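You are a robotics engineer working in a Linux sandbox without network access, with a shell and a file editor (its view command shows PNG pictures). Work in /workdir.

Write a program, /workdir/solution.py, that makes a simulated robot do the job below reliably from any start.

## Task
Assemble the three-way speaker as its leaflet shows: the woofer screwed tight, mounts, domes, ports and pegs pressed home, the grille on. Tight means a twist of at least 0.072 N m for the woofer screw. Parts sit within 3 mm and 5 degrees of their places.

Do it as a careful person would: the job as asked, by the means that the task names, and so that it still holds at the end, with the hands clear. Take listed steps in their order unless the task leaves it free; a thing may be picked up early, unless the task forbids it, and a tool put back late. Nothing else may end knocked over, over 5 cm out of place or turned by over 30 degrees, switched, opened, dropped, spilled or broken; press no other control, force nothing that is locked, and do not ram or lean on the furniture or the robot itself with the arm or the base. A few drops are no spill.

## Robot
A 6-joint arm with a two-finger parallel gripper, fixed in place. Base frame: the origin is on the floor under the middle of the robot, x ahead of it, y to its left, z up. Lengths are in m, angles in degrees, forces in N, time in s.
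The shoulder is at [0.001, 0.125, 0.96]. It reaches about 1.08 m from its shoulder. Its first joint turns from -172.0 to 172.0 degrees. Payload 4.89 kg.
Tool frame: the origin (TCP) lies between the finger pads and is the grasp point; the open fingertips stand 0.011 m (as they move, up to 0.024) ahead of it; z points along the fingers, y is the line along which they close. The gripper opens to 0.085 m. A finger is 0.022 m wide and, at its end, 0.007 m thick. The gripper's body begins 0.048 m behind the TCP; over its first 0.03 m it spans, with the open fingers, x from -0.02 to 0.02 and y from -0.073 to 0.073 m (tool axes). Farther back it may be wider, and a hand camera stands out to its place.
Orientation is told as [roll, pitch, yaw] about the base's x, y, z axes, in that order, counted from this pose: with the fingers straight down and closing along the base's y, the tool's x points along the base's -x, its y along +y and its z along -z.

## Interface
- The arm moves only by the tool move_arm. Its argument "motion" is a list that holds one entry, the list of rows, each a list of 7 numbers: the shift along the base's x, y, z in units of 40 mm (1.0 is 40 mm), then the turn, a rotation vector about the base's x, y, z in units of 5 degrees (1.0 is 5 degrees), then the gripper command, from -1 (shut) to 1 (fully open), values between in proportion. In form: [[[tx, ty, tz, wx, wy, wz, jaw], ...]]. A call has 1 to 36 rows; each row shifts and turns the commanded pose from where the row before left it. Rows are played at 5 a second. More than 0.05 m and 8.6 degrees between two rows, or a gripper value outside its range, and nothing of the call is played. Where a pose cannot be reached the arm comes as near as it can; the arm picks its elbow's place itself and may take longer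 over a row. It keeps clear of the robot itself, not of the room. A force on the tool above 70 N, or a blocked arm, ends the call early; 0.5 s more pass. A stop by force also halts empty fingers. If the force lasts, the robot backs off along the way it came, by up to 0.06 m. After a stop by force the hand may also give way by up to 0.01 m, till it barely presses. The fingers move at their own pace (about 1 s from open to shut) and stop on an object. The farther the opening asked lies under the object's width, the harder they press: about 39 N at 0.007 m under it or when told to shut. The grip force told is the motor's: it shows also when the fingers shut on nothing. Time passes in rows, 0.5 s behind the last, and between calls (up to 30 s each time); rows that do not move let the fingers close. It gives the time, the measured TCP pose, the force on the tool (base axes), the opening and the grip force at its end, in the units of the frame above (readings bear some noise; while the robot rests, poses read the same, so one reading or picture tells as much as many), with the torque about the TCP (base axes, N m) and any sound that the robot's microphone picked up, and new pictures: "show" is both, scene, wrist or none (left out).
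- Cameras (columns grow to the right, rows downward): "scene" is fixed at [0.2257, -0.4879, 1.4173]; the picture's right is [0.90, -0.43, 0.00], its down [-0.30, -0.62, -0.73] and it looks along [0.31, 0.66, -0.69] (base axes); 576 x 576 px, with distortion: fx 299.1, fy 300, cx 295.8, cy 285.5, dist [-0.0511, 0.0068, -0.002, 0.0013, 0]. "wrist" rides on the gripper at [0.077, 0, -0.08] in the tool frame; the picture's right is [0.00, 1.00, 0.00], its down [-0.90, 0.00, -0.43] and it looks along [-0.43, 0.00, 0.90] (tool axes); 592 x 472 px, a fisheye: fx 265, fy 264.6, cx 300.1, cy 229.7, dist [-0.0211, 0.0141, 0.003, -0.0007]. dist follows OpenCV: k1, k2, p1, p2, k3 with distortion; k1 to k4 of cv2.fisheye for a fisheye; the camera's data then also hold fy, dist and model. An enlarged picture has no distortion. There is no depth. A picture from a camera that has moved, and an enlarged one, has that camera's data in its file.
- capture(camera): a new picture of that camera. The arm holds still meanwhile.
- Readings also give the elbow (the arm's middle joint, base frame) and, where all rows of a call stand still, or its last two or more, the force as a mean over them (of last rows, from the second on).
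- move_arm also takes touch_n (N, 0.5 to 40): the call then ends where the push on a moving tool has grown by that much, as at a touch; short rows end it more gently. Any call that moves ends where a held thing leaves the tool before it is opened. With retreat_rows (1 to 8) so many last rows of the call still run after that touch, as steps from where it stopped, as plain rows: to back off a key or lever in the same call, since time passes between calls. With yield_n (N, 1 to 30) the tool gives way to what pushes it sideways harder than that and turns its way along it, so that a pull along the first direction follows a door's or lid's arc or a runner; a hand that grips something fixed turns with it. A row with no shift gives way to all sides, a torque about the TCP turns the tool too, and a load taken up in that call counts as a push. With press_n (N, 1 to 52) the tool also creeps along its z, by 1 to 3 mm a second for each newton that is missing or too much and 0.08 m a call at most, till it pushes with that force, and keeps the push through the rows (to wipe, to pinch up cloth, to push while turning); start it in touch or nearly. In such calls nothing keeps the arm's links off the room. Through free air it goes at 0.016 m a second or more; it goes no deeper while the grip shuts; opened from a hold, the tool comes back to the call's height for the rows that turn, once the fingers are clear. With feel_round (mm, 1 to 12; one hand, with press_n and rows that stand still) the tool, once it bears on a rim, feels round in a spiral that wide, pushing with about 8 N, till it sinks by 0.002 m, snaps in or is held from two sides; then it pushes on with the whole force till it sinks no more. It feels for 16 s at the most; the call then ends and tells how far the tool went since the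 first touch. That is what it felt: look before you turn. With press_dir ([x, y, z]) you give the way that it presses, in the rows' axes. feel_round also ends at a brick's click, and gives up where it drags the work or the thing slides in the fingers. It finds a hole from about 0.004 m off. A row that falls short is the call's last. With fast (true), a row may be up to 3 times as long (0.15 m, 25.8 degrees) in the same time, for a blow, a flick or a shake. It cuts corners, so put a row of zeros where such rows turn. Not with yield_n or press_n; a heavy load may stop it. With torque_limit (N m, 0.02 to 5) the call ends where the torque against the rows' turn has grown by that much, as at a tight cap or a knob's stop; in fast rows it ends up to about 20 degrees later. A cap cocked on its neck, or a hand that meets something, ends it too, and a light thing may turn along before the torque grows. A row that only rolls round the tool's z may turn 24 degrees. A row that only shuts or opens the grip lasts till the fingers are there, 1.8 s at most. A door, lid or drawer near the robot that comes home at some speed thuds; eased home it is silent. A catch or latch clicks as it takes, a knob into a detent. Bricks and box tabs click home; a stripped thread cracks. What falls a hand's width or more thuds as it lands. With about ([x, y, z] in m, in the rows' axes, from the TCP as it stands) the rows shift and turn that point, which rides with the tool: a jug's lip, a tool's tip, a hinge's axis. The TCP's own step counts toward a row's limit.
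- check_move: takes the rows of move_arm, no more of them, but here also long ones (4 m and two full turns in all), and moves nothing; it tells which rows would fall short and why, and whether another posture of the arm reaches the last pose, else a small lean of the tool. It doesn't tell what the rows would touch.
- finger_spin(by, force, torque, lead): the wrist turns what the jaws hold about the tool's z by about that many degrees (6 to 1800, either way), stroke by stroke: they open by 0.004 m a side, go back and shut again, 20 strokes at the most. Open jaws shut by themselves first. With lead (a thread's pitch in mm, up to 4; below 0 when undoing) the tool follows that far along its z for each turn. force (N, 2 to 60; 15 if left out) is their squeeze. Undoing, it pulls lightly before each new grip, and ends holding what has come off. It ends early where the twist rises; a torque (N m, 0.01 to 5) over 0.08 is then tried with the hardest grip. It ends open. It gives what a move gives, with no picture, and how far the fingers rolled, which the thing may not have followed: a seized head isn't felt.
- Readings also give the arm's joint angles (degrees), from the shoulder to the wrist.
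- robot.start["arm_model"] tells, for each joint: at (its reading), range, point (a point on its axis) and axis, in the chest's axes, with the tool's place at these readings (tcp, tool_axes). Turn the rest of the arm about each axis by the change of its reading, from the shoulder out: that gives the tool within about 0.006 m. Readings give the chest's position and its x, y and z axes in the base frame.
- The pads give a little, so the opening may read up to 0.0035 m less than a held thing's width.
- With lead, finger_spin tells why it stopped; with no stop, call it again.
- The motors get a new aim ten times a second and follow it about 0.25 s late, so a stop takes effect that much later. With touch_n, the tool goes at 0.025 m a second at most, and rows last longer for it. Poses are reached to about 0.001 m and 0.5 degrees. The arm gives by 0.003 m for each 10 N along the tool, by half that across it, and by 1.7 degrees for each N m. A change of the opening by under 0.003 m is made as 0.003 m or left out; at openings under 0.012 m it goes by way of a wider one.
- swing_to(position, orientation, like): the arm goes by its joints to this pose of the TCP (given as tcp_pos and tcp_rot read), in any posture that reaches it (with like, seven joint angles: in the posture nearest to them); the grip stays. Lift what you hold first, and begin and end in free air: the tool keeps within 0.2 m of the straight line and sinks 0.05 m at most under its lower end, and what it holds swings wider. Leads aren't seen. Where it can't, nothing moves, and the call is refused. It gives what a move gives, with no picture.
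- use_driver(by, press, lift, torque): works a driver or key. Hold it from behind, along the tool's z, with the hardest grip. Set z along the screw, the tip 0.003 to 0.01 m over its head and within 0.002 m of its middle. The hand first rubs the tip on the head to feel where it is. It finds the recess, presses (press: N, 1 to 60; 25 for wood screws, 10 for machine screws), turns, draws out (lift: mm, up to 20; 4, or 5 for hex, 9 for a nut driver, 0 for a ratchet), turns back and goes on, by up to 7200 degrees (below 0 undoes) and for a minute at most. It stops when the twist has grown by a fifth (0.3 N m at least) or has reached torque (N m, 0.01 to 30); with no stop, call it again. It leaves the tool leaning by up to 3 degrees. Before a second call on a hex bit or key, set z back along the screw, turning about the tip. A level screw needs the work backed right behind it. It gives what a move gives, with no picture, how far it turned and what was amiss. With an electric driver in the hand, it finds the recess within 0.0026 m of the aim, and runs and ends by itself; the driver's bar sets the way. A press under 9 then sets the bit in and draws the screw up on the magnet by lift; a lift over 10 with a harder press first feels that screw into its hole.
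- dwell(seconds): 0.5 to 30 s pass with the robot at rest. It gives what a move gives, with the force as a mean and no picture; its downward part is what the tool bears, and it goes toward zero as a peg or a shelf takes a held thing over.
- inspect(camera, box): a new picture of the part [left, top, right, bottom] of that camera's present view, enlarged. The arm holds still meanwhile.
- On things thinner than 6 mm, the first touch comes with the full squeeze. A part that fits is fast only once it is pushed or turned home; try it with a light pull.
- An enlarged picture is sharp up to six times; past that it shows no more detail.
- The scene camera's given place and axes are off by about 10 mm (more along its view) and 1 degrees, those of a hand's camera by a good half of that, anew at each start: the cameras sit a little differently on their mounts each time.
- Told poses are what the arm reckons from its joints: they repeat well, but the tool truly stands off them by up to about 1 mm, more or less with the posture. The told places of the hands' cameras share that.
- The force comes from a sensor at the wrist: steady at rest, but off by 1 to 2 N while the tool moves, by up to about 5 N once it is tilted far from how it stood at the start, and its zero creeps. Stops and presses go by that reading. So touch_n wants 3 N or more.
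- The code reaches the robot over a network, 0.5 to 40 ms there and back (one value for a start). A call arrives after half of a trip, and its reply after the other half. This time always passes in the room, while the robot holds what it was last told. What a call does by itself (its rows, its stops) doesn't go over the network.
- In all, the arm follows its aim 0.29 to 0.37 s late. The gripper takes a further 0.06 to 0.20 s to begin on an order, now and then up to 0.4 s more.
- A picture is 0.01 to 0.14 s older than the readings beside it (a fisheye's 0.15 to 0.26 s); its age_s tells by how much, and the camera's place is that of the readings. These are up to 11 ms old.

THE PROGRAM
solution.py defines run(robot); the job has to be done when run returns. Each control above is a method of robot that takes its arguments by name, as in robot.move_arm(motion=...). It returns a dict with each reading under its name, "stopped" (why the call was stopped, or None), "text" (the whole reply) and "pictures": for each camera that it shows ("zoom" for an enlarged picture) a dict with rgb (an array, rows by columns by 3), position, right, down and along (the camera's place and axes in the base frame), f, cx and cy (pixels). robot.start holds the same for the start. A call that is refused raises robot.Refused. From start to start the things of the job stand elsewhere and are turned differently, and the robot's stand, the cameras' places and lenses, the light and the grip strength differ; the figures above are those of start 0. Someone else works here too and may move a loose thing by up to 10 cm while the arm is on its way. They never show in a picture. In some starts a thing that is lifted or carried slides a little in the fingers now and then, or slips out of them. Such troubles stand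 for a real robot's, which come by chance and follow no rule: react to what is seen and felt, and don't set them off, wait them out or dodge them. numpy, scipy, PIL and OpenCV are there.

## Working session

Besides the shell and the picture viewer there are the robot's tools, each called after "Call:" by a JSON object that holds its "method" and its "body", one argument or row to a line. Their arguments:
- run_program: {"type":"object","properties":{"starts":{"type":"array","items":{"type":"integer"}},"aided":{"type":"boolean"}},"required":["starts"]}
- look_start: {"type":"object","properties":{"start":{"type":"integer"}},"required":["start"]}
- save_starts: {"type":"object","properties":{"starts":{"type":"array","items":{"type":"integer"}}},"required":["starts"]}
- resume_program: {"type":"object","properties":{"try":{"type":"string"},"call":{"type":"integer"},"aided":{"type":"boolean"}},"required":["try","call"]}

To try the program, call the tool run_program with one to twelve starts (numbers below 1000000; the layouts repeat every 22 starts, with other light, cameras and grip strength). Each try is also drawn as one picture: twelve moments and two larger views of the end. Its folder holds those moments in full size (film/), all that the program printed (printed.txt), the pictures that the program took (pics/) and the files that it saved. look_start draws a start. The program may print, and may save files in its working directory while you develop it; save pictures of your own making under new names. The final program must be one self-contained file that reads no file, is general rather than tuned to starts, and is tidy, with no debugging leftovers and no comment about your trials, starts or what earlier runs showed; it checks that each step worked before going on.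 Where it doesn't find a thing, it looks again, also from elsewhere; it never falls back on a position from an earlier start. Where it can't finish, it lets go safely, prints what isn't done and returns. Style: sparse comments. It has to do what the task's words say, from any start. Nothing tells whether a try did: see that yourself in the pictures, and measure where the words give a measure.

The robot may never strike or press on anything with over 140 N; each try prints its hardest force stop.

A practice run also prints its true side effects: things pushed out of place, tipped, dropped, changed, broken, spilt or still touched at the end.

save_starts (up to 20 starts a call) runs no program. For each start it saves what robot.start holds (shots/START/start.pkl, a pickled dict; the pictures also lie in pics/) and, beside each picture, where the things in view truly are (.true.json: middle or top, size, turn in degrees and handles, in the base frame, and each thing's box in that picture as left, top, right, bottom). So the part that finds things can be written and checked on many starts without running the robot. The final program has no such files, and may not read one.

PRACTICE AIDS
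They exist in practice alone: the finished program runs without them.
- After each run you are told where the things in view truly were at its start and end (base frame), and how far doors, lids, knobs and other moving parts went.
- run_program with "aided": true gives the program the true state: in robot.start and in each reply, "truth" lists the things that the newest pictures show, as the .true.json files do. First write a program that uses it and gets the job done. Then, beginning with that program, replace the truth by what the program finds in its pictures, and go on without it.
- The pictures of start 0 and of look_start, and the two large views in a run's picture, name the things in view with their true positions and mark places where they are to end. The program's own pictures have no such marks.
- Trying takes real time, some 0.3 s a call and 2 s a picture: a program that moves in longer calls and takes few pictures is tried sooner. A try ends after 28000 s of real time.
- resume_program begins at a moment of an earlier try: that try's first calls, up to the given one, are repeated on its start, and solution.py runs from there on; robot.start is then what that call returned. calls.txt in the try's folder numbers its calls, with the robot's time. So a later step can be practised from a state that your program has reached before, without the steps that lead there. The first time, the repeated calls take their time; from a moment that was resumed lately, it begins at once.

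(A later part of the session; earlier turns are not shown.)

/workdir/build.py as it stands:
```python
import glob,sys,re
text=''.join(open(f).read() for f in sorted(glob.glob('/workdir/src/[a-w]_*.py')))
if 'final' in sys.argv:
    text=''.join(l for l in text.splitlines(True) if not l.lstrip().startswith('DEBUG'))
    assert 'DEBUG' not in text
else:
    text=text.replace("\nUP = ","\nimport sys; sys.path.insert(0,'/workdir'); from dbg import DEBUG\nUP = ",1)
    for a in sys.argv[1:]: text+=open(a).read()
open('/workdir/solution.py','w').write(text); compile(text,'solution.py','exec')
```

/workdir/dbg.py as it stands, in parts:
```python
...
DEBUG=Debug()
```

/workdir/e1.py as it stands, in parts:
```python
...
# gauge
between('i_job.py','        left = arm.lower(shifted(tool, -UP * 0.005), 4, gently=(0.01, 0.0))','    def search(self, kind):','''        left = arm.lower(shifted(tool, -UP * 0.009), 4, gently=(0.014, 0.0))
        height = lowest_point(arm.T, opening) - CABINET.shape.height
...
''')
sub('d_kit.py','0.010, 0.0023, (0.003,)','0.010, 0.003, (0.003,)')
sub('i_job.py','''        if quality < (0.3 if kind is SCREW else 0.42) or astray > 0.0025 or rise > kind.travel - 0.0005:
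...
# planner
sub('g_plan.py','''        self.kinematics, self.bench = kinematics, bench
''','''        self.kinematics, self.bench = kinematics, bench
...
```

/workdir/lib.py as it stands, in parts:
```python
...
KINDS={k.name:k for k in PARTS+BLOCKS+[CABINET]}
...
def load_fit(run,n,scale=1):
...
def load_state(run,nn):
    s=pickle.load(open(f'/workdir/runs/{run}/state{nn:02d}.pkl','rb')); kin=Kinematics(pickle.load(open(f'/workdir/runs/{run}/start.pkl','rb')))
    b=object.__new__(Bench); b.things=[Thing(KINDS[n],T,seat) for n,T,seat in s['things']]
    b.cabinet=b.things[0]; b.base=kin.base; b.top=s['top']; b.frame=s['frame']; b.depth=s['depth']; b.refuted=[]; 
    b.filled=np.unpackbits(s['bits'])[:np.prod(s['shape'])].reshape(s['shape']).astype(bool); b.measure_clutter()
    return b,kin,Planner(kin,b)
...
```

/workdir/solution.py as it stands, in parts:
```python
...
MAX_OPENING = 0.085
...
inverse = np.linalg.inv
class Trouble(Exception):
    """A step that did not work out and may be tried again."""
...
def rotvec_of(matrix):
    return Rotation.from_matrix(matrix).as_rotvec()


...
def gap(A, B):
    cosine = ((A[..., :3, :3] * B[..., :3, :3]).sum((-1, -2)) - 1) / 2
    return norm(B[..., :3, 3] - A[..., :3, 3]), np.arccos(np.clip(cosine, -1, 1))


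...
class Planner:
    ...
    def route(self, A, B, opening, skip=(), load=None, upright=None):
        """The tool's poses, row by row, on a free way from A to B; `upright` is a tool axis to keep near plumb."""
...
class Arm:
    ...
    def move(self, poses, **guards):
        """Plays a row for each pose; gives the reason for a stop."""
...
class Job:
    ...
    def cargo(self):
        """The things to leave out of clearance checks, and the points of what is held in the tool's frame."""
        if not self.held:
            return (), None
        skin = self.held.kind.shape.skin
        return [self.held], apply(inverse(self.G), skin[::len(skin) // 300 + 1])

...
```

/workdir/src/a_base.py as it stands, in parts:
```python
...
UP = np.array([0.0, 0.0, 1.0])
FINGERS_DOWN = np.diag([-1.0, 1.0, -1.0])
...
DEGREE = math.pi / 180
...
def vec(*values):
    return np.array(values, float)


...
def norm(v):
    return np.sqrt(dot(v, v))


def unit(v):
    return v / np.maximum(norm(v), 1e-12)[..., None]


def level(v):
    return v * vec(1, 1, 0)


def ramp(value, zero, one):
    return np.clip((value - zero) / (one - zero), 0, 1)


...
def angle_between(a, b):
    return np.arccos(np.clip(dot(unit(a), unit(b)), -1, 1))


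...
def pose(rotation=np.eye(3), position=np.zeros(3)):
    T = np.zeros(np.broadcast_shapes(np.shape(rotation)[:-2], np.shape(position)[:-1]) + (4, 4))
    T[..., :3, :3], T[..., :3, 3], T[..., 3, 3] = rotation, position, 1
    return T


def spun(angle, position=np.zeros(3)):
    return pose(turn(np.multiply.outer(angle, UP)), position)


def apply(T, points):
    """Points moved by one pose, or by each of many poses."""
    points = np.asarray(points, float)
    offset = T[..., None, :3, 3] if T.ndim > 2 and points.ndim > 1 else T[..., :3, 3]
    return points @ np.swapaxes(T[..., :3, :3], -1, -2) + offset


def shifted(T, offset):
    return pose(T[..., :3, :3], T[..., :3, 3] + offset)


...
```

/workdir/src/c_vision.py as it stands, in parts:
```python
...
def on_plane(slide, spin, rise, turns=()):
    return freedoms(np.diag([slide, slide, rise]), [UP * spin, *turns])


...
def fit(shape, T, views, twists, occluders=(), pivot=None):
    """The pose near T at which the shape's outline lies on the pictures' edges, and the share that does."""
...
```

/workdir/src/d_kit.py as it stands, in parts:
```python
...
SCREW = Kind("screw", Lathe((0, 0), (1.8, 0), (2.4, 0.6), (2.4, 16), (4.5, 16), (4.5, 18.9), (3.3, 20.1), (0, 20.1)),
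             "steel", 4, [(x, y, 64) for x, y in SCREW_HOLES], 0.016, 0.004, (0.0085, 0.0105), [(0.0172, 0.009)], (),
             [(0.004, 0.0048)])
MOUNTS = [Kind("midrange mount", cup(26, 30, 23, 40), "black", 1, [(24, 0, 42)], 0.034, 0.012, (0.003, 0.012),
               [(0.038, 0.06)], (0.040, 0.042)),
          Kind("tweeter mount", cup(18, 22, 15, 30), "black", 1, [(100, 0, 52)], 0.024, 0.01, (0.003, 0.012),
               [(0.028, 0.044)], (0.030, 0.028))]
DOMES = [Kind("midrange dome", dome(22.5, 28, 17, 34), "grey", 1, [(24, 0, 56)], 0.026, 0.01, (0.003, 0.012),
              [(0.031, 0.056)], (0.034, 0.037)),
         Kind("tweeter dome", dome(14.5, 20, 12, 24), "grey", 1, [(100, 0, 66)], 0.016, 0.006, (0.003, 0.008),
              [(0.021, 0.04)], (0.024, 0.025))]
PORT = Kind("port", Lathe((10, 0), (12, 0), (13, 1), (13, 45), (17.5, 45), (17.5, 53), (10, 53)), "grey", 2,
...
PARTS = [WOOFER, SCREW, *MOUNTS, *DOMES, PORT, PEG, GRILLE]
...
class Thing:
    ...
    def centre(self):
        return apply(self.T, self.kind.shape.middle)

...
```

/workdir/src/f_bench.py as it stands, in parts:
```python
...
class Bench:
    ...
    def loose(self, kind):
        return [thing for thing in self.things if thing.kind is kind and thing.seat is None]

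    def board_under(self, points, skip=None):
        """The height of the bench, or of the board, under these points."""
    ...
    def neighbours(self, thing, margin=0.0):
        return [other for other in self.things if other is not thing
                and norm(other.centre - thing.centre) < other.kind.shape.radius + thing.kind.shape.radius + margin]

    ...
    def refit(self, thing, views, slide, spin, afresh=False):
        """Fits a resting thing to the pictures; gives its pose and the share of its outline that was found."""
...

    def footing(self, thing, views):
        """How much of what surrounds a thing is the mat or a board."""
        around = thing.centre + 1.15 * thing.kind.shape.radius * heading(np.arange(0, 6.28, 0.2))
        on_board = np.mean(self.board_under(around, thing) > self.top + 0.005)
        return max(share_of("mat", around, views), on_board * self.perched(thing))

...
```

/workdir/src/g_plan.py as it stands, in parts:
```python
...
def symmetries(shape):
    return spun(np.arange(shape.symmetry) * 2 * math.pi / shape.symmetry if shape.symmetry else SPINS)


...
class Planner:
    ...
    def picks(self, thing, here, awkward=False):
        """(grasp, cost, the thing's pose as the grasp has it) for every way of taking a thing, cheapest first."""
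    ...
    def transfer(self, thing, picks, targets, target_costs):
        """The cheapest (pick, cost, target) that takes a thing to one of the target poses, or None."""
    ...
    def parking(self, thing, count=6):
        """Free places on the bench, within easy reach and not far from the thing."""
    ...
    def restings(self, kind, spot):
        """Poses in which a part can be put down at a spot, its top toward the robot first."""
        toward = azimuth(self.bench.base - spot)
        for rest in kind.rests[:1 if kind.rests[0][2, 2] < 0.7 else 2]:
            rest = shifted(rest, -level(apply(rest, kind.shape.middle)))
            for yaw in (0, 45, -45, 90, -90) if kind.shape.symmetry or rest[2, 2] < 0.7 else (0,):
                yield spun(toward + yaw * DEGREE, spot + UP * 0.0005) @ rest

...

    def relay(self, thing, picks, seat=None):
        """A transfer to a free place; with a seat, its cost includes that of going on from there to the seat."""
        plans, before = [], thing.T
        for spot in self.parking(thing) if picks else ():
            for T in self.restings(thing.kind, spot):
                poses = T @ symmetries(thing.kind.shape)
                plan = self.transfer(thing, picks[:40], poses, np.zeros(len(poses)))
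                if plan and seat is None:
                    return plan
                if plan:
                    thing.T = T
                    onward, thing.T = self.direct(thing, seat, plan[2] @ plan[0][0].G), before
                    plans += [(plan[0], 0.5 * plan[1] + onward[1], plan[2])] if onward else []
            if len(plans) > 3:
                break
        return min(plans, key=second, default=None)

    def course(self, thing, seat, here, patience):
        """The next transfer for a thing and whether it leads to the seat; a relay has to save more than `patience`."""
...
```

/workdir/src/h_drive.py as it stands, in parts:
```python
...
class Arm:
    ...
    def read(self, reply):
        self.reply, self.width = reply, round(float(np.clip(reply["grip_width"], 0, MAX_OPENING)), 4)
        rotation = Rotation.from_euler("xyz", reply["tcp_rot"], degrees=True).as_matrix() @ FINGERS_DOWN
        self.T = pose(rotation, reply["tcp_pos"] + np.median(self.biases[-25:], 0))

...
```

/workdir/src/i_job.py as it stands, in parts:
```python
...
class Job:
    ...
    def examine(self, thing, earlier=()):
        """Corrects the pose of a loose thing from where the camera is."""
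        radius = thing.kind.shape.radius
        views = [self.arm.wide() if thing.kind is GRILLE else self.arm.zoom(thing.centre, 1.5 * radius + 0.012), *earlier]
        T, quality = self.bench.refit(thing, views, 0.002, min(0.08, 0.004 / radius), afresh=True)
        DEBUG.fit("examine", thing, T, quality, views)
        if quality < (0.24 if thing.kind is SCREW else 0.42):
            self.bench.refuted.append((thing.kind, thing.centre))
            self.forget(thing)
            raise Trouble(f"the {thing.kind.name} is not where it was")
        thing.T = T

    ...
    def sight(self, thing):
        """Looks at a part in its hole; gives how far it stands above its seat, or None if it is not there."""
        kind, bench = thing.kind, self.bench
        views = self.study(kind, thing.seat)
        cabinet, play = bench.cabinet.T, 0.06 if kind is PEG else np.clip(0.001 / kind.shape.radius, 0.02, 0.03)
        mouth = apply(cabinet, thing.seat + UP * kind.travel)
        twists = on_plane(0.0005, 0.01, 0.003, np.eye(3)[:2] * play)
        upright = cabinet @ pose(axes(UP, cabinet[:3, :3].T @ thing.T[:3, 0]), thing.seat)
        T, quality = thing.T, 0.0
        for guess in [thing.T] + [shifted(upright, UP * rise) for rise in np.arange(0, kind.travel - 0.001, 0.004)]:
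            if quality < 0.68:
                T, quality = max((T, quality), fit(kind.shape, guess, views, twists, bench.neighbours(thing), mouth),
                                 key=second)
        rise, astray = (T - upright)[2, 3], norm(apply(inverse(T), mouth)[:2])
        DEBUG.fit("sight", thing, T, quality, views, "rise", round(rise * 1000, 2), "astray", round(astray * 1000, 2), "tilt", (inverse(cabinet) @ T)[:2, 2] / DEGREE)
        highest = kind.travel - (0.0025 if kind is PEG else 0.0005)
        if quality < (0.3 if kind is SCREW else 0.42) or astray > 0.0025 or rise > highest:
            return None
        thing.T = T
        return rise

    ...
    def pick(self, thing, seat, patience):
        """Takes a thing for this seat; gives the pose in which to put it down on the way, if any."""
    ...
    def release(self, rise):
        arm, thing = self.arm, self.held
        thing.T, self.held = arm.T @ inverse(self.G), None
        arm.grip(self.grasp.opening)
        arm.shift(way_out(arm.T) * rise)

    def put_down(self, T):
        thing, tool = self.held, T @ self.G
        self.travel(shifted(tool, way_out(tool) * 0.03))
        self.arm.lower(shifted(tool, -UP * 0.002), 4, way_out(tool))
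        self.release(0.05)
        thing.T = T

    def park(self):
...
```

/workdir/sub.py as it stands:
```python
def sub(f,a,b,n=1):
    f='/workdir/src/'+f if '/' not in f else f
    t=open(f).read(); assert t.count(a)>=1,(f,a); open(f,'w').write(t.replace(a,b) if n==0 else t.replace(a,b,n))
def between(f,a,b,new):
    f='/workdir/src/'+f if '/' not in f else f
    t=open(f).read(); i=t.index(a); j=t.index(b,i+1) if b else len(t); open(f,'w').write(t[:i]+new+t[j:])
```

```bash
cd /workdir; python3 - <<'E'
from sub import *
sub('f_bench.py','''    def footing(self, thing, views):
''','''    def upended(self, thing, views):
        """(pose, quality) for a turned part standing on either end about where it was thought to be."""
        shape, support = thing.kind.shape, self.board_under(thing.centre[None], thing)[0]
        reach = 0.6 * shape.radius * (thing.T[:3, 2] if thing.lying else unit(views[0].eye - thing.centre))
        for rest, side in product(thing.kind.rests, (-1, 0, 1)):
            if abs(rest[2, 2]) > 0.7 and abs(rest[2, 2] - thing.T[2, 2]) > 0.5:
                T = shifted(rest, level(thing.centre + side * reach) + UP * support)
                yield fit(shape, T, views, on_plane(0.2 * shape.radius, 1e-6, 1e-6), self.neighbours(thing, 0.06))

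    def footing(self, thing, views):
''')
sub('i_job.py','''        DEBUG.fit("examine", thing, T, quality, views)
        if quality < (0.24 if thing.kind is SCREW else 0.42):
''','''        for other, score in self.bench.upended(thing, views) if quality < 0.6 else ():
            if score > max(quality + 0.15, 0.6):
                T, quality = other, score
        DEBUG.fit("examine", thing, T, quality, views)
        if quality < (0.42 if thing.kind is not SCREW else 0.24 if thing.lying else 0.55):
''')
sub('i_job.py','''or astray > 0.0025 or rise > highest:''','''or astray > 0.0025 or not -0.003 < rise < highest:''')
E
cat > t63.py <<'E'
from lib import *
import re
for run in sys.argv[1:]:
  out=[]
  for n,name in re.findall(r'#(\d+) examine (.*?) q',open(f'runs/{run}/log.txt').read()):
    d,b,t,v=load_fit('runs/'+run,int(n)); r=t.kind.shape.radius; kind=t.kind
    b.things.remove(t); b.things=[x for x in b.things if not (x.kind is kind and norm(x.centre-t.centre)<0.003)]; b.things.append(t)
    T,q=b.refit(t,v,0.002,min(0.08,0.004/r),afresh=True); t0=time.time()
    s=max([s for _,s in b.upended(t,v)],default=0)
    if s>0.42 or s>q: out.append(f"#{n} {name} {q:.2f}|{s:.2f}")
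  print(run,' '.join(out),round(time.time()-t0,1),flush=True)
E
export OMP_NUM_THREADS=1 OPENBLAS_NUM_THREADS=1; (timeout 550 python3 t63.py  038_start56 038_start33 038_start35 038_start40 038_start41 038_start37 036_start43 > o1 2>&1 &  timeout 550 python3 t63.py 037_start25 037_start50 037_start29 037_start30 037_start31 037_start32 036_start58 > o2 2>&1; wait); cat o1 o2; grep -h " sight " runs/03[5-8]_*/log.txt | grep -v start56 | sed 's/.* sight \(.*\) q \([0-9.]*\) .* rise \([-0-9.]*\) .*/\1:\2:\3/' | python3 -c "
import sys,collections
D=collections.defaultdict(list)
for l in sys.stdin:
    k,q,r=l.strip().split(':'); D[k].append((float(q),float(r)))
for k,v in D.items(): print(k,len(v),'q',sorted(x[0] for x in v)[:3],'rise',sorted(x[1] for x in v if x[1]>-4)[:4])
"
```

```text
038_start56 #15 screw 0.38|0.90 #16 screw 0.31|0.86 #17 screw 0.42|0.91 #33 screw 0.44|0.82 #34 screw 0.46|0.84 #35 screw 0.39|0.86 0.2
038_start33  0.0
038_start35 #18 screw 0.33|0.38 #34 screw 0.64|0.42 #36 screw 0.63|0.46 #72 midrange dome 0.02|0.02 0.0
038_start40 #11 screw 0.34|0.35 0.0
038_start41  0.0
038_start37  0.0
036_start43 #26 screw 0.36|0.38 #27 screw 0.37|0.49 #28 screw 0.10|0.17 #68 midrange mount 0.21|0.30 #72 midrange mount 0.18|0.72 0.0
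037_start25 #103 peg 0.68|0.42 0.0
037_start50 #30 screw 0.50|0.42 #65 tweeter mount 0.00|0.04 0.0
037_start29 #15 screw 0.34|0.34 #67 midrange dome 0.00|0.02 0.0
037_start30 #32 screw 0.42|0.44 #33 screw 0.06|0.17 0.0
037_start31 #17 screw 0.33|0.33 0.0
037_start32 #9 screw 0.49|0.46 #21 screw 0.26|0.29 #58 tweeter mount 0.02|0.04 0.0
036_start58 #21 screw 0.33|0.38 #55 tweeter mount 0.00|0.03 #107 peg 0.07|0.26 #108 peg 0.13|0.23 0.0
woofer 24 q [0.69, 0.7, 0.75] rise [-1.05, -0.88, -0.81, -0.8]
screw 295 q [0.47, 0.49, 0.5] rise [-1.84, -1.73, -1.4, -1.33]
midrange mount 21 q [0.85, 0.85, 0.87] rise [-0.86, -0.54, -0.54, -0.17]
tweeter mount 21 q [0.8, 0.82, 0.89] rise [-0.53, -0.45, -0.42, -0.36]
midrange dome 21 q [0.75, 0.76, 0.76] rise [1.08, 1.17, 1.25, 1.26]
tweeter dome 21 q [0.78, 0.79, 0.79] rise [0.92, 1.01, 1.04, 1.06]
port 42 q [0.75, 0.76, 0.77] rise [-0.3, 0.27, 0.61, 0.64]
peg 177 q [0.1, 0.14, 0.19] rise [-1.68, -1.56, -1.43, -1.09]
grille 40 q [0.8, 0.85, 0.85] rise [-1.33, -0.74, -0.66, -0.47]
```

```bash
cd /workdir; cat resume.py; grep checkpoint runs/038_start56/log.txt | head -6; ./tr 038_start33 | grep -v regauge | head -64
```

```text
"resume.py RUN NN [steps to do]: builds solution.py so that it goes on from that checkpoint; prints the call number."
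import sys,pickle,os,subprocess,re
run,nn=sys.argv[1],int(sys.argv[2]); todo=sys.argv[3] if len(sys.argv)>3 else ':'
exp='/workdir/'+sys.argv[4] if len(sys.argv)>4 else '/none'
d=f'/workdir/runs/{run}'; S=run.split('start')[1]
st=f'{d}/start.pkl' if os.path.exists(f'{d}/start.pkl') else f'/workdir/shots/{S}/start.pkl'
state=pickle.load(open(f'{d}/state{nn:02d}.pkl','rb'))
open('/tmp/shim.py','w').write(f'''

def run(robot):
    import pickle,os
    class Proxy:
        start=pickle.load(open({st!r},'rb'))
        def __getattr__(s,k): return getattr(robot,k)
    job=Job(Proxy()); steps=job.steps(); arm=job.arm
    s=pickle.load(open('{d}/state{nn:02d}.pkl','rb'))
    arm.lens.tint,arm.lens.correction,arm.lens.gain=s['lens']; arm.biases=s['biases']; arm.lens.mount=s.get('mount',CAMERA_MOUNT); arm.opening=s['opening']
    arm.read(robot.dwell(seconds=0.5)); arm.aim=arm.T
    kinds={{k.name:k for k in [CABINET,*BLOCKS,*PARTS]}}
    b=object.__new__(Bench); b.things=[]
    for name,T,seat in s['things']:
        if seat is not None: seat=min((x[3] for x in steps if x[2].name==name),key=lambda x:norm(x-seat))
        b.things.append(Thing(kinds[name],T,seat))
    b.cabinet=b.things[0]; b.base=arm.kinematics.base; b.top=s['top']; b.frame=s['frame']; b.depth=s['depth']; b.refuted=[]
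    
    b.filled=np.unpackbits(s['bits'])[:np.prod(s['shape'])].reshape(s['shape']).astype(bool); b.measure_clutter()
    job.bench=b; job.planner=Planner(arm.kinematics,b)
    DEBUG.begin(job)
    if os.path.exists({exp!r}): exec(open({exp!r}).read(),dict(globals(),job=job,arm=arm,bench=b,robot=robot)); return
    job.work(steps[-s['left']:], slice(*[int(x) if x else None for x in {todo!r}.split(':')]))
''')
subprocess.run(['python3','build.py','/tmp/shim.py'])
t=open('solution.py').read()
t=t.replace("def work(self, steps):","def work(self, steps, part=slice(None)):\n        later=steps[part.stop:] if part.stop else []; steps=steps[part]; DEBUG.later=len(later)")
open('solution.py','w').write(t)
print([l.strip() for l in open(f'{d}/calls.txt') if re.match(r'\d+ [\d.]+ s',l) and abs(float(l.split()[1])-state['time'])<0.11], state['time'])
 130.0   370 checkpoint 19 cpu 96 MB 568
 156.8   409 checkpoint 18 cpu 97 MB 568
 251.2   539 checkpoint 17 cpu 111 MB 594
 306.1   630 checkpoint 16 cpu 114 MB 594
 355.3   695 checkpoint 15 cpu 119 MB 594
 464.3   904 checkpoint 14 cpu 120 MB 594
==  screw 2 set in
 166.4 plan screw direct False cost 0.63/4.62 grasp 0.55 w 9/20 lean 0>0 r 0.73>0.76 z 723.0
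 171.3 #14 examine screw q 0.4 d [0.99 0.41 0. ] rot [0. 0. 0.35]
 177.4 grip screw width 0.0088 miss [-0.16 0.07 0.1 ] left 0 air 0.1981
 187.2 plan screw direct True cost 2.01/4.27 grasp 1.40 w 9/20 lean 45>38 r 0.76>0.74 z 794.0
 191.6 #15 examine screw q 0.54 d [-0.74 -0.62 0. ] rot [0. -0. 2.18]
 197.2 grip screw width 0.0088 miss [-0.27 -0.56 0.78] left 0 air 1.88
 204.7 TROUBLE the screw slid in the fingers
 209.8 move {'touch_n': 6} | stopped in row 7: touch | F [-1.7, -0.4, 0.9] err [0.37 0.44 8.78]
 209.8 insert screw depth -1.284 of 7.5 off [0.37 0.44 8.78] [-1.7, -0.4, 0.9]
 216.7 felt 8.916 off [0.37 -1.96 -1.42] 1.105 0
 219.2 #23 sight screw q 0.9 d [-0.08 -0.21 1.57] rot [0.51 -0.21 0. ] rise 6.07 astray 0.22 tilt [0.14 -0.53]
==  screw 4 set in
 274.5 plan screw direct False cost 1.30/4.39 grasp 1.03 w 21/32 lean 7>7 r 0.80>0.79 z 723.0
 284.2 #30 examine screw q 0.5 d [0.95 -2.36 0. ] rot [0. -0. -1.45]
 290.3 grip screw width 0 miss [0.19 -0.44 0.55] left 0 air 0.6109
 293.6 TROUBLE the screw was not gripped
 293.6 plan screw direct False cost 1.24/4.36 grasp 1.21 w 21/32 lean 8>7 r 0.80>0.79 z 723.0
 297.4 #31 examine screw q 0 d [0. 0. 0.] rot [0. 0. 0.]
 297.4 TROUBLE the screw is not where it was
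 301.4 plan screw direct False cost 2.43/4.71 grasp 1.89 w 21/32 lean 23>9 r 0.73>0.79 z 723.0
 315.5 #32 examine screw q 0.45 d [-0.79 0.24 0. ] rot [0. -0. 2.1]
 321.3 grip screw width 0.0207 miss [-0.42 -0.2 0.4 ] left 0 air 0.5847
 327.6 move {'touch_n': 4} | stopped in row 9: touch | F [-1.2, -0.8, 1.4] err [0.24 0.17 1.59]
 330.1 plan screw direct True cost 1.34/3.38 grasp 0.50 w 9/20 lean 52>30 r 0.79>0.67 z 793.3
 337.7 #33 examine screw q 0.37 d [2.01 -0.13 0. ] rot [0. 0. -1.85]
 342.2 move {'touch_n': 4} | stopped in row 10: touch | F [2.4, -0.1, 1.8] err [0.07 -0.08 1.81]
 343.4 grip screw width 0.0088 miss [0.13 0.1 -0.16] left 1.805 air -0.2038
 357.3 move {'touch_n': 6} | stopped in row 7: touch | F [1.6, -0.7, 1.0] err [-0.26 -0.35 6.38]
 357.3 insert screw depth -0.8808 of 5.5 off [-0.26 -0.35 6.38] [1.6, -0.7, 1.0]
 363.5 felt 7.719 off [0.74 -2.55 -2.22] 0.8258 0
 366.0 #39 sight screw q 0.8 d [0.24 -0.14 -0.16] rot [1.84 0.41 0. ] rise 4.34 astray 0.31 tilt [1.45 -1.21]
==  screw 2 tight
 477.8 #45 sight screw q 0.75 d [0.03 0.22 -1.63] rot [-0.5 0.51 0. ] rise 4.44 astray 0.05 tilt [0.24 0.17]
 477.8 tighten: sweep 337.5 lean 0
 482.4 move {'touch_n': 4} | stopped in row 9: touch | F [-0.2, -0.4, 1.7] err [-0.07 0.38 5.14]
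 482.4 floor [-0.07 0.38 0.14] [-0.2, -0.4, 1.7]
 572.7 #47 sight screw q 0.73 d [0.01 -0.03 -2.23] rot [-0.12 0.66 -0. ] rise -0.23 astray 0.09 tilt [0.45 0.5 ]
 572.7 TROUBLE the screw is not tight
 575.5 #49 sight screw q 0.72 d [-0.07 0.08 -0.14] rot [-0.23 0.53 0. ] rise -0.37 astray 0.11 tilt [0.74 1. ]
 575.5 tighten: sweep 337.5 lean 0
 580.1 move {'touch_n': 4} | stopped in row 8: touch | F [-0.2, -0.3, 0.7] err [-0.8 0.07 5.36]
 580.1 floor [-0.8 0.07 0.36] [-0.2, -0.3, 0.7]
 656.1 #51 sight screw q 0.71 d [-0.17 0.21 -0.43] rot [-0.51 -0.21 0. ] rise -0.43 astray 0.33 tilt [-0.47 0.28]
==  peg 3 home
1213.4 plan peg direct False cost 0.60/2.32 grasp 0.25 w 14/25 lean 0>0 r 0.46>0.51 z 727.6
1222.5 #117 examine peg q 0.63 d [0.13 -0.08 0. ] rot [-0. -0. -0.18]
1228.2 grip peg width 0.0139 miss [0.15 0.16 0.05] left 0 air 2.963
1236.0 move {'touch_n': 4} | stopped in row 9: touch | F [0.3, -1.1, 0.7] err [-0.76 0.25 0.6 ]
1238.6 plan peg direct True cost 1.46/1.96 grasp 0.50 w 14/25 lean 53>38 r 0.51>0.63 z 787.8
1242.5 #118 examine peg q 0.42 d [3.64 4.94 0. ] rot [0. 0. -0.3]
1242.5 TROUBLE the peg is not where it was
1246.5 plan peg direct True cost 2.45/2.74 grasp 1.10 w 14/25 lean 68>23 r 0.51>0.63 z 787.8
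1252.0 #119 examine peg q 0.62 d [0.24 0.11 0. ] rot [-0. -0. -0.29]
1257.8 grip peg width 0.0136 miss [0.56 -0.22 -0.36] left 0 air 2.248
1268.0 move {'touch_n': 6} | stopped in row 11: touch | F [1.2, -0.5, 0.1] err [0.28 -0.19 5.97]
1268.0 insert peg depth 5.026 of 7 off [0.28 -0.19 1.97] [1.2, -0.5, 0.1]
1270.3 move {'touch_n': 12} | stopped in row 9: touch | F [1.7, -0.1, -2.4] err [0. 0. 11.2]
1270.3 driven 7.826 [1.7, -0.1, -2.4] None
1272.8 #123 sight peg q 0.8 d [-0.25 -0.39 0.44] rot [0.13 -0.59 0. ] rise 2.44 astray 0.35 tilt [-0.39 -0.47]
1284.6 push snap 0.0054 [-7.0, -6.0, 35.4]
1289.1 peg after snap
1289.1 #126 sight peg q 0.87 d [0.61 0.29 -0.89] rot [-1.03 1.61 0. ] rise -0.88 astray 0.34 tilt [0.27 1.33]
```

```bash
cd /workdir; awk '$1>482 && $1<657' runs/038_start33/log.txt | grep stroke | cut -c1-170 | sed 's/  */ /g; s/stopped in row//; s/the torque grew by th.\?/T/'; python3 resume.py 038_start56 16 :6
```

```text
 487.7 908 stroke 338 of 338 0.07 None 0.0088 clear 0.3 M [0.03, 0.0, -0.01] F [-2.1, 2.3, 0.1] None
 497.8 922 stroke 338 of 338 0.07 None 0.0088 clear 0.3 M [0.04, 0.09, 0.0] F [-2.6, -2.3, 0.4] None
 509.3 938 stroke 337 of 338 0.07 None 0.0088 clear 0.4 M [0.03, 0.0, -0.01] F [0.4, -0.2, 0.4] None
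 523.0 959 stroke 337 of 338 0.07 None 0.0088 clear 0.7 M [0.06, -0.02, -0.01] F [-0.2, -0.8, 0.5] None
 536.0 979 stroke 338 of 338 0.07 None 0.0088 clear 0.1 M [0.11, -0.02, 0.01] F [-0.1, -0.9, -0.1] None
 548.6 1001 stroke 337 of 338 0.07 None 0.0088 clear 0.3 M [0.12, -0.09, -0.02] F [-0.2, -0.7, 0.3] None
 560.1 1015 stroke 157 of 338 0.07  10: T0.0088 clear 0.2 M [0.03, -0.02, -0.01] F [-0.1, 0.8, -0.5] None
 570.1 1027 stroke 36 of 36 0.08 None 0 clear 3.4 M [-0.01, 0.02, 0.0] F [-1.3, -0.4, 7.2] None
 582.5 1048 stroke 3 of 338 0.07  3: T 0.0088 clear 1 M [0.14, 0.16, -0.02] F [0.8, -0.2, 0.0] None
 588.6 1057 stroke 22 of 36 0.08  8: T 0.0088 clear 0.8 M [0.11, -0.04, -0.06] F [-0.2, -1.1, 0.0] None
 595.2 1067 stroke 8 of 36 0.115  4: T 0.0088 clear 0.2 M [0.17, -0.01, -0.05] F [-0.1, -1.3, 0.4] None
 601.6 1078 stroke 0 of 36 0.08  2: T 0.0088 clear 0.1 M [-0.04, -0.08, -0.07] F [-0.2, 0.3, -0.5] None
 604.6 1084 stroke 2 of 338 0.07  3: T 0.0088 clear 1.1 M [0.09, -0.06, -0.11] F [0.5, -0.4, -0.1] None
 610.9 1095 stroke 2 of 36 0.08  4: T 0.0088 clear 0.1 M [0.04, -0.06, -0.09] F [-0.2, 0.5, 0.6] None
 614.0 1099 stroke 6 of 338 0.07  3: T 0 clear 3.5 M [-0.17, 0.27, -0.07] F [-11.6, -9.7, 38.7] None
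 620.3 1123 stroke 0 of 36 0.08  3: T 0.0088 clear 0.1 M [0.02, 0.07, -0.03] F [0.9, 0.5, 0.1] None
 623.4 1128 stroke 1 of 338 0.07  2: T 0.0088 clear 1 M [0.07, -0.11, -0.1] F [-0.2, -0.1, -0.3] None
 630.0 1139 stroke 1 of 36 0.08  2: T 0.0088 clear -0.1 M [0.0, 0.04, -0.08] F [0.4, 0.2, -0.4] None
 633.0 1143 stroke 7 of 338 0.07  3: T 0 clear 3.4 M [0.03, -0.01, 0.0] F [-0.4, -0.6, 5.0] None
 640.0 1169 stroke 1 of 36 0.08  2: T 0.0088 clear 0 M [0.03, -0.02, -0.08] F [0.3, 0.5, 1.4] None
 643.1 1173 stroke 4 of 338 0.07  3: T 0.0088 clear 0.8 M [0.19, 0.03, -0.11] F [0.9, -0.2, -0.5] None
 647.1 1178 stroke 3 of 36 0.08  4: T 0.0088 clear 1 M [0.07, -0.01, -0.11] F [0.2, -0.6, 0.2] None
 650.6 1183 stroke 7 of 36 0.115  4: T 0.0088 clear 0.8 M [0.07, -0.09, -0.07] F [-1.1, 0.3, 0.1] None
 653.6 1188 stroke 3 of 36 0.08  4: T 0.0088 clear 0.6 M [0.09, -0.08, -0.11] F [-1.1, 0.4, -0.5] None
['160 306.1 s move_arm', '161 306.1 s inspect', '162 306.2 s inspect'] 306.1
```

Call:
{"method": "resume_program", "body": {
  "try": "038_start56",
  "call": 160
}}

```text
start 56: the program ran to its end; ended at 451 s after 76 calls; force stops 0; side effects: none; picture: runs/039_start56/film.png
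truly, at the start (base frame, m): three-way cabinet middle [0.696, 0.428, 0.758], turned 56.0 degrees; square woofer middle [0.92, 0.297, 0.753], turned -128.0 degrees; slatted grille middle [0.543, 0.674, 0.725], turned -47.0 degrees; woofer screw middle [0.552, 0.229, 0.723], turned -41.0 degrees; woofer screw middle [0.615, 0.228, 0.723], turned 125.0 degrees; midrange mount middle [0.451, 0.335, 0.74], turned 141.0 degrees; dome midrange middle [0.76, 0.25, 0.739], turned -2.0 degrees; tweeter mount middle [0.513, 0.285, 0.735], turned 78.0 degrees; dome tweeter middle [0.833, 0.067, 0.734], turned 117.0 degrees; bass port middle [0.733, 0.158, 0.736], turned 127.0 degrees; bass port middle [0.69, 0.025, 0.736], turned -92.0 degrees; grille peg middle [0.226, 0.506, 0.727], turned 100.0 degrees; grille peg middle [0.441, 0.516, 0.727], turned -141.0 degrees; grille peg middle [0.527, 0.738, 0.737], turned -9.0 degrees; grille peg middle [0.355, 0.369, 0.727], turned -128.0 degrees; screw block middle [0.718, 0.096, 0.73], turned -45.0 degrees
truly, at the end (base frame, m): three-way cabinet middle [0.696, 0.428, 0.758], turned 56.0 degrees; square woofer middle [0.661, 0.377, 0.785], turned -124.0 degrees; slatted grille middle [0.543, 0.674, 0.725], turned -47.0 degrees; woofer screw middle [0.81, 0.163, 0.73], turned 57.0 degrees; midrange mount middle [0.451, 0.335, 0.74], turned 141.0 degrees; dome midrange middle [0.76, 0.25, 0.739], turned -2.0 degrees; tweeter mount middle [0.513, 0.285, 0.735], turned 78.0 degrees; dome tweeter middle [0.833, 0.067, 0.734], turned 117.0 degrees; bass port middle [0.733, 0.158, 0.736], turned 127.0 degrees; bass port middle [0.69, 0.025, 0.736], turned -92.0 degrees; grille peg middle [0.226, 0.506, 0.727], turned 100.0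 degrees; grille peg middle [0.441, 0.516, 0.727], turned -141.0 degrees; grille peg middle [0.527, 0.738, 0.737], turned -9.0 degrees; grille peg middle [0.355, 0.369, 0.727], turned -128.0 degrees; leaflet middle [0.893, 0.611, 0.853], turned -45.0 degrees; electric cross screwdriver middle [1.002, 0.157, 0.879], turned 49.0 degrees
the screw could not be taken where it was; trying again
the screw could not be taken where it was; trying again
the screw could not be taken where it was; trying again
the screw could not be taken where it was; trying again
the screw could not be taken where it was; trying again
the screw could not be taken where it was; trying again
the screw could not be taken where it was; trying again
the screw could not be taken where it was; trying again
the screw could not be taken where it was; trying again
the screw could not be taken where it was; trying again
the screw could not be taken where it was; trying again
the screw could not be taken where it was
Not done: screw 4 set in, screw 1 tight, screw 2 tight, screw 3 tight, screw 4 tight, midrange mount home
```

```bash
cd /workdir; cat > t64.py <<'E'
from lib import *
b,kin,P=load_state('038_start56',16)
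s=b.loose(SCREW)[0]; spot=level(s.centre)+UP*b.top; b.things.remove(s); spot=vec(0.62,0.2,b.top)
here=pose(FINGERS_DOWN,spot+UP*0.15)
for kind in [KINDS[k] for k in sys.argv[1:]]:
  for r,rest in enumerate(kind.rests):
    t=Thing(kind,spun(0.7,spot)@shifted(rest,-level(apply(rest,kind.shape.middle)))); b.things.append(t); seat=np.array(kind.seats[-1])/1000; t0=time.time(); out=[]
    for patience in (0.6,2,9):
        plan,direct=P.course(t,seat,here,patience)
        if not plan: out.append(f'NONE picks {len(P.picks(t,here))}/{len(P.picks(t,here,True))}'); break
        out.append(f"{'direct' if direct else 'relay'} {plan[1]:.1f} g{plan[0][0].cost:.1f} w{plan[0][0].width*1000:.0f} lean {np.degrees(angle_between((plan[0][2]@plan[0][0].G)[:3,2],-UP)):.0f}>{np.degrees(angle_between((plan[2]@plan[0][0].G)[:3,2],-UP)):.0f} to z {plan[2][2,2]:.1f}")
        if direct: break
        t.T=plan[2]
    b.things.remove(t); print(kind.name,'rest z',round(rest[2,2],2),' | '.join(out),round(time.time()-t0),flush=True)
E
export OMP_NUM_THREADS=1 OPENBLAS_NUM_THREADS=1; (timeout 550 python3 t64.py screw peg port > o1 2>&1 &  timeout 550 python3 t64.py "midrange mount" "tweeter mount" "midrange dome" "tweeter dome" > o2 2>&1; wait); cat o1 o2
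```

```text
screw rest z 0.14 relay 2.9 g0.2 w9 lean 0>0 to z 0.1 | direct 2.6 g0.5 w9 lean 67>15 to z 1.0 1
screw rest z 1.0 direct 0.5 g0.2 w9 lean 0>0 to z 1.0 1
screw rest z -1.0 NONE picks 0/903 6
peg rest z -0.0 relay 2.3 g0.2 w14 lean 0>0 to z -0.0 | direct 2.0 g0.5 w14 lean 53>38 to z 1.0 2
peg rest z 1.0 direct 0.3 g0.0 w14 lean 15>15 to z 1.0 2
peg rest z -1.0 NONE picks 496/3565 13
port rest z 0.1 direct 2.9 g0.5 w35 lean 17>68 to z 1.0 1
port rest z 1.0 direct 1.0 g0.6 w35 lean 0>0 to z 1.0 2
port rest z -1.0 NONE picks 0/2124 11
midrange mount rest z 1.0 direct 0.8 g0.2 w60 lean 0>0 to z 1.0 1
midrange mount rest z 0.12 direct 2.7 g0.5 w60 lean 23>60 to z 1.0 1
midrange mount rest z -1.0 NONE picks 0/0 1
tweeter mount rest z 1.0 direct 0.9 g0.6 w44 lean 0>0 to z 1.0 1
tweeter mount rest z 0.17 direct 2.8 g0.5 w44 lean 20>60 to z 1.0 1
tweeter mount rest z -1.0 NONE picks 0/0 1
midrange dome rest z 1.0 direct 0.2 g0.1 w56 lean 0>0 to z 1.0 1
midrange dome rest z 0.21 direct 2.0 g0.5 w56 lean 18>60 to z 1.0 1
midrange dome rest z -1.0 NONE picks 0/0 1
tweeter dome rest z 1.0 direct 0.3 g0.1 w40 lean 0>0 to z 1.0 1
tweeter dome rest z 0.35 direct 1.9 g0.5 w40 lean 17>52 to z 1.0 1
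tweeter dome rest z -1.0 NONE picks 0/0 1
```

```bash
cd /workdir; python3 - <<'E'
from sub import *
between('g_plan.py','    def relay(self','                if plan and seat is None:','''    def relay(self, thing, picks, seat=None):
        """A transfer to a free place; with a seat, its cost includes that of going on from there to the seat."""
        plans, before = [], thing.T
        slants, costs = vec(*(math.acos(pick[0].G[2, 2]) for pick in picks)), vec(*map(second, picks))
        for spot in self.parking(thing) if picks else ():
            for T in self.restings(thing.kind, spot):
                poses, leans = T @ symmetries(thing.kind.shape), np.abs(slants - angle_between(T[:3, 2], -UP))
                apt = np.sort(np.argsort(costs + 9 * ramp(leans, 45 * DEGREE, 90 * DEGREE))[:40])
                plan = self.transfer(thing, [picks[k] for k in apt], poses, np.zeros(len(poses)))
''')
sub('g_plan.py','''slants, costs = vec(*(math.acos(pick[0].G[2, 2]) for pick in picks)), vec(*map(second, picks))''','''slants, costs = vec(*(angle_between(pick[0].G[:3, 2], UP) for pick in picks)), vec(*map(second, picks))''')
sub('d_kit.py','[(0.038, 0.06)], (0.040, 0.042)),','[(0.038, 0.06)], (0.040, 0.042), [(0.008, 0.052)]),')
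sub('d_kit.py','[(0.028, 0.044)], (0.030, 0.028))]','[(0.028, 0.044)], (0.030, 0.028), [(0.008, 0.036)])]')
sub('d_kit.py','[(0.031, 0.056)], (0.034, 0.037)),','[(0.031, 0.056)], (0.034, 0.037), [(0.006, 0.045)]),')
sub('d_kit.py','[(0.021, 0.04)], (0.024, 0.025))]','[(0.021, 0.04)], (0.024, 0.025), [(0.005, 0.029)])]')
E
export OMP_NUM_THREADS=1 OPENBLAS_NUM_THREADS=1; (timeout 550 python3 t64.py screw peg port > o1 2>&1 &  timeout 550 python3 t64.py "midrange mount" "tweeter mount" "midrange dome" "tweeter dome" > o2 2>&1; wait); cat o1 o2
```

```text
screw rest z 0.14 relay 2.9 g0.2 w9 lean 0>0 to z 0.1 | direct 2.6 g0.5 w9 lean 67>15 to z 1.0 1
screw rest z 1.0 direct 0.5 g0.2 w9 lean 0>0 to z 1.0 1
screw rest z -1.0 NONE picks 0/903 6
peg rest z -0.0 relay 2.3 g0.2 w14 lean 0>0 to z -0.0 | direct 2.0 g0.5 w14 lean 53>38 to z 1.0 2
peg rest z 1.0 direct 0.3 g0.0 w14 lean 15>15 to z 1.0 2
peg rest z -1.0 relay 3.6 g0.5 w14 lean 45>45 to z -0.0 | direct 2.4 g0.8 w14 lean 38>53 to z 1.0 3
port rest z 0.1 direct 2.9 g0.5 w35 lean 17>68 to z 1.0 1
port rest z 1.0 direct 1.0 g0.6 w35 lean 0>0 to z 1.0 2
port rest z -1.0 relay 2.9 g0.1 w26 lean 52>43 to z 0.1 | direct 2.1 g0.2 w35 lean 47>38 to z 1.0 11
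midrange mount rest z 1.0 direct 0.8 g0.2 w60 lean 0>0 to z 1.0 1
midrange mount rest z 0.12 direct 2.7 g0.5 w60 lean 23>60 to z 1.0 1
midrange mount rest z -1.0 relay 3.0 g0.1 w52 lean 52>44 to z 0.1 | direct 2.2 g0.2 w60 lean 38>45 to z 1.0 8
tweeter mount rest z 1.0 direct 0.9 g0.6 w44 lean 0>0 to z 1.0 1
tweeter mount rest z 0.17 direct 2.8 g0.5 w44 lean 20>60 to z 1.0 1
tweeter mount rest z -1.0 relay 2.9 g0.1 w36 lean 60>40 to z 0.2 | direct 2.0 g0.2 w44 lean 43>38 to z 1.0 6
midrange dome rest z 1.0 direct 0.2 g0.1 w56 lean 0>0 to z 1.0 1
midrange dome rest z 0.21 direct 2.0 g0.5 w56 lean 18>60 to z 1.0 1
midrange dome rest z -1.0 relay 2.3 g0.1 w45 lean 52>50 to z 0.2 | direct 1.4 g0.2 w56 lean 40>38 to z 1.0 7
tweeter dome rest z 1.0 direct 0.3 g0.1 w40 lean 0>0 to z 1.0 1
tweeter dome rest z 0.35 direct 1.9 g0.5 w40 lean 17>52 to z 1.0 1
tweeter dome rest z -1.0 relay 2.4 g0.3 w29 lean 68>43 to z 0.3 | direct 1.2 g0.2 w40 lean 40>30 to z 1.0 5
```

```bash
cd /workdir; python3 - <<'E'
from sub import *
sub('g_plan.py','''            for T in self.restings(thing.kind, spot):
''','''            for T in self.restings(thing.kind, spot + UP * 0.004 * (thing.kind is SCREW and before[2, 2] < -0.7)):
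''')
sub('i_job.py','''        self.release(0.05)
        thing.T = T
''','''        self.release(0.05)
        thing.T = shifted(T, UP * (self.bench.top + 0.0005 - apply(T, thing.kind.shape.skin)[:, 2].min()))
''')
E
export OMP_NUM_THREADS=1 OPENBLAS_NUM_THREADS=1; python3 t64.py screw;  python3 resume.py 038_start56 16 :1; python3 - <<'E'
from lib import *
for k in PARTS: print(k.name,[round(apply(r,k.shape.skin)[:,2].min()*1000,2) for r in k.rests])
E
```

```text
screw rest z 0.14 relay 2.9 g0.2 w9 lean 0>0 to z 0.1 | direct 2.6 g0.5 w9 lean 67>15 to z 1.0 1
screw rest z 1.0 direct 0.5 g0.2 w9 lean 0>0 to z 1.0 1
screw rest z -1.0 relay 3.7 g0.3 w5 lean 52>45 to z 0.1 | direct 2.6 g0.5 w9 lean 67>15 to z 1.0 6
['160 306.1 s move_arm', '161 306.1 s inspect', '162 306.2 s inspect'] 306.1
woofer [np.float64(-0.0)]
screw [np.float64(0.01), np.float64(-0.0), np.float64(0.0)]
midrange mount [np.float64(-0.0), np.float64(0.23), np.float64(-0.0)]
tweeter mount [np.float64(0.0), np.float64(0.01), np.float64(-0.0)]
midrange dome [np.float64(0.0), np.float64(0.08), np.float64(-0.0)]
tweeter dome [np.float64(0.0), np.float64(0.09), np.float64(-0.0)]
port [np.float64(0.04), np.float64(-0.0), np.float64(-0.0)]
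peg [np.float64(-0.0), np.float64(0.0), np.float64(2.99)]
grille [np.float64(-0.0)]
```

Call:
{"method": "resume_program", "body": {
  "try": "038_start56",
  "call": 160
}}

```text
start 56: the program ran to its end; ended at 388 s after 37 calls; force stops 0; side effects: none; picture: runs/040_start56/film.png
truly, at the start (base frame, m): three-way cabinet middle [0.696, 0.428, 0.758], turned 56.0 degrees; square woofer middle [0.92, 0.297, 0.753], turned -128.0 degrees; slatted grille middle [0.543, 0.674, 0.725], turned -47.0 degrees; woofer screw middle [0.552, 0.229, 0.723], turned -41.0 degrees; woofer screw middle [0.615, 0.228, 0.723], turned 125.0 degrees; midrange mount middle [0.451, 0.335, 0.74], turned 141.0 degrees; dome midrange middle [0.76, 0.25, 0.739], turned -2.0 degrees; tweeter mount middle [0.513, 0.285, 0.735], turned 78.0 degrees; dome tweeter middle [0.833, 0.067, 0.734], turned 117.0 degrees; bass port middle [0.733, 0.158, 0.736], turned 127.0 degrees; bass port middle [0.69, 0.025, 0.736], turned -92.0 degrees; grille peg middle [0.226, 0.506, 0.727], turned 100.0 degrees; grille peg middle [0.441, 0.516, 0.727], turned -141.0 degrees; grille peg middle [0.527, 0.738, 0.737], turned -9.0 degrees; grille peg middle [0.355, 0.369, 0.727], turned -128.0 degrees; screw block middle [0.718, 0.096, 0.73], turned -45.0 degrees
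truly, at the end (base frame, m): three-way cabinet middle [0.696, 0.428, 0.758], turned 56.0 degrees; square woofer middle [0.661, 0.377, 0.785], turned -124.0 degrees; slatted grille middle [0.543, 0.674, 0.725], turned -47.0 degrees; woofer screw middle [0.672, 0.325, 0.799], turned -78.0 degrees; woofer screw middle [0.713, 0.387, 0.799], turned -10.0 degrees; midrange mount middle [0.451, 0.335, 0.74], turned 141.0 degrees; dome midrange middle [0.76, 0.25, 0.739], turned -2.0 degrees; tweeter mount middle [0.513, 0.285, 0.735], turned 78.0 degrees; dome tweeter middle [0.833, 0.067, 0.734], turned 117.0 degrees; bass port middle [0.733, 0.158, 0.736], turned 127.0 degrees; bass port middle [0.69, 0.025, 0.736], turned -92.0 degrees; grille peg middle [0.226, 0.506, 0.727], turned 100.0 degrees; grille peg middle [0.441, 0.516, 0.727], turned -141.0 degrees; grille peg middle [0.527, 0.738, 0.737], turned -9.0 degrees; grille peg middle [0.355, 0.369, 0.727], turned -128.0 degrees; leaflet middle [0.893, 0.611, 0.853], turned -45.0 degrees
The speaker is assembled.
```

```bash
cd /workdir; python3 build.py; for f in runs/0[23]*/log.txt; do awk -v f=$f '/=====/{s=$4" "$5" "$6} / grip /{t=$1} /TROUBLE stopped.*left the tool/{print substr(f,6,12), s, "dt", $1-t, $7}' $f; done; grep -h "TROUBLE" runs/03[5-8]*/log.txt | cut -c15- | sed 's/row [0-9]*//' | sort | uniq -c | sort -rn
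```

```text
036_start42/ screw 3 set dt 5.4 17:
036_start43/ screw 1 set dt 2.7 5:
036_start43/ midrange dome home dt 3.3 7:
037_start32/ peg 2 home dt 1.1 4:
037_start32/ peg 2 home dt 1.2 4:
037_start32/ peg 2 home dt 1.2 4:
038_start35/ grille home  dt 2.9 5:
038_start40/ port 2 home dt 1.3 4:
038_start40/ peg 3 home dt 5.3 17:
038_start56/ screw 2 set dt 2.5 3:
     14 ROUBLE the screw is not tight
     11 ROUBLE the fingers met something over the screw
     10 ROUBLE stopped in : the held thing left the tool
      7 ROUBLE the midrange mount is not where it was
      5 ROUBLE the screw was not gripped
      5 ROUBLE the screw is not where it was
      5 ROUBLE the screw could not be taken where it was
      4 ROUBLE the screw slid in the fingers
      3 ROUBLE the tweeter mount is not where it was
      3 ROUBLE the peg is not where it was
      2 ROUBLE the screw does not lie still
      2 ROUBLE the midrange dome is not where it was
      1 ROUBLE the woofer slid in the fingers
      1 ROUBLE the tweeter mount was not gripped
      1 ROUBLE the peg slid in the fingers
      1 ROUBLE the grille is not where it was
      1 ROUBLE the fingers met something over the grille
      1 ROUBLE no loose peg was found
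      1 ROUBLE no loose midrange mount was found
      1 ROUBLE no loose grille was found
```

```bash
cd /workdir; sed -n 149,176p src/b_shapes.py; cat > drop.py <<'E'
"drop.py RUN NN STEPS f1,f2,...: resume with the held thing let go at these shares of successive carries"
import sys,subprocess
run,nn,part,fr=sys.argv[1:5]
subprocess.run(['python3','resume.py',run,nn,part])
open('solution.py','a').write(f'''

_todo=[{fr}]
def _travel(self,B,opening=None):
    arm=self.arm
    if self.held and _todo and gap(arm.T,B)[0]>0.08 and norm(level(B[:3,3]-self.bench.cabinet.centre))<0.17:
        upright = self.G[2, :3] if self.held.kind.shape.symmetry else None
        path=self.planner.route(arm.T,B,round(arm.width,3),*self.cargo(),upright); f=_todo.pop(0)
        k=int(round(f*(len(path)-1)))
        chain=np.array([arm.aim,*path[:k+2]]); turns=rotvec_of(chain[1:,:3,:3]@np.swapaxes(chain[:-1,:3,:3],1,2))
        jaws=np.full(len(turns),-1.0); jaws[max(k-1,0):]=2*(self.grasp.width+0.012)/MAX_OPENING-1
        rows=np.column_stack([np.diff(chain[:,:3,3],axis=0)/0.04,turns/(5*DEGREE),jaws])
        for i in range(0,len(rows),36): arm.read(arm.robot.move_arm(motion=[rows[i:i+36].round(5).tolist()]))
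        DEBUG("DROPPED",self.held.kind.name,f,k,len(path),arm.T[:3,3],apply(inverse(self.bench.cabinet.T),arm.T[:3,3]),arm.reply.get("heard"))
        arm.aim=arm.T; arm.move([arm.aim]*2); arm.move([arm.aim])
        raise Trouble("the held thing left the tool (rehearsal)")
    _old(self,B,opening)
_old,Job.travel=Job.travel,_travel
''')
E
grep checkpoint runs/038_start37/log.txt | head -1; python3 drop.py 038_start37 20 :1 0.1,0.3,0.45,0.6 2>&1 | tail -1; ls runs/038_start37/state* | tail -2
```

```text
class Woofer(Shape):
    middle, radius, width, height, symmetry = UP * 0.035, 0.065, 0.093, 0.066, 4
    SEAT, FACE = 0.0435, 0.0475
    HOLES = np.array([(0.037 * sx, 0.037 * sy, 0.0475) for sx, sy in CORNERS])

    def __init__(self):
        self.body = Lathe((0, 0), (30, 0), (30, 20), (37, 43.5), (30, 43.5), (10, 38), (10, 57), (8.7, 61.5), (5, 65),
                          (0, 66))
        self.frame = Board((94, 94, 4), [(37 * sx, 37 * sy, 2.75) for sx, sy in CORNERS] + [(0, 0, 30.2)], rounding=11)

    def distance(self, points):
        return np.minimum(self.frame.distance(points - UP * self.SEAT), self.body.distance(points))

    def outline(self, eye):
        points, tangents = self.frame.outline(eye - UP * self.SEAT)
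        keep = self.unhidden(points + UP * self.SEAT, eye) & ((points[:, 2] > 0) | (norm(points) > 0.04))
        return points[keep] + UP * self.SEAT, tangents[keep]


class Group(Shape):
    """Shapes that move as one, each with its pose in the frame of the first."""

    def __init__(self, members):
        self.members, self.middle, self.radius = members, members[0][0].middle, members[0][0].radius

    def outline(self, eye):
        outlines = [(shape.outline(apply(inverse(T), eye)), T) for shape, T in self.members]
        return joined((apply(T, points), tangents @ T[:3, :3].T) for (points, tangents), T in outlines)
 142.4   392 checkpoint 19 cpu 95 MB 559
FileNotFoundError: [Errno 2] No such file or directory: '/workdir/runs/038_start37/state20.pkl'
runs/038_start37/state18.pkl
runs/038_start37/state19.pkl
```

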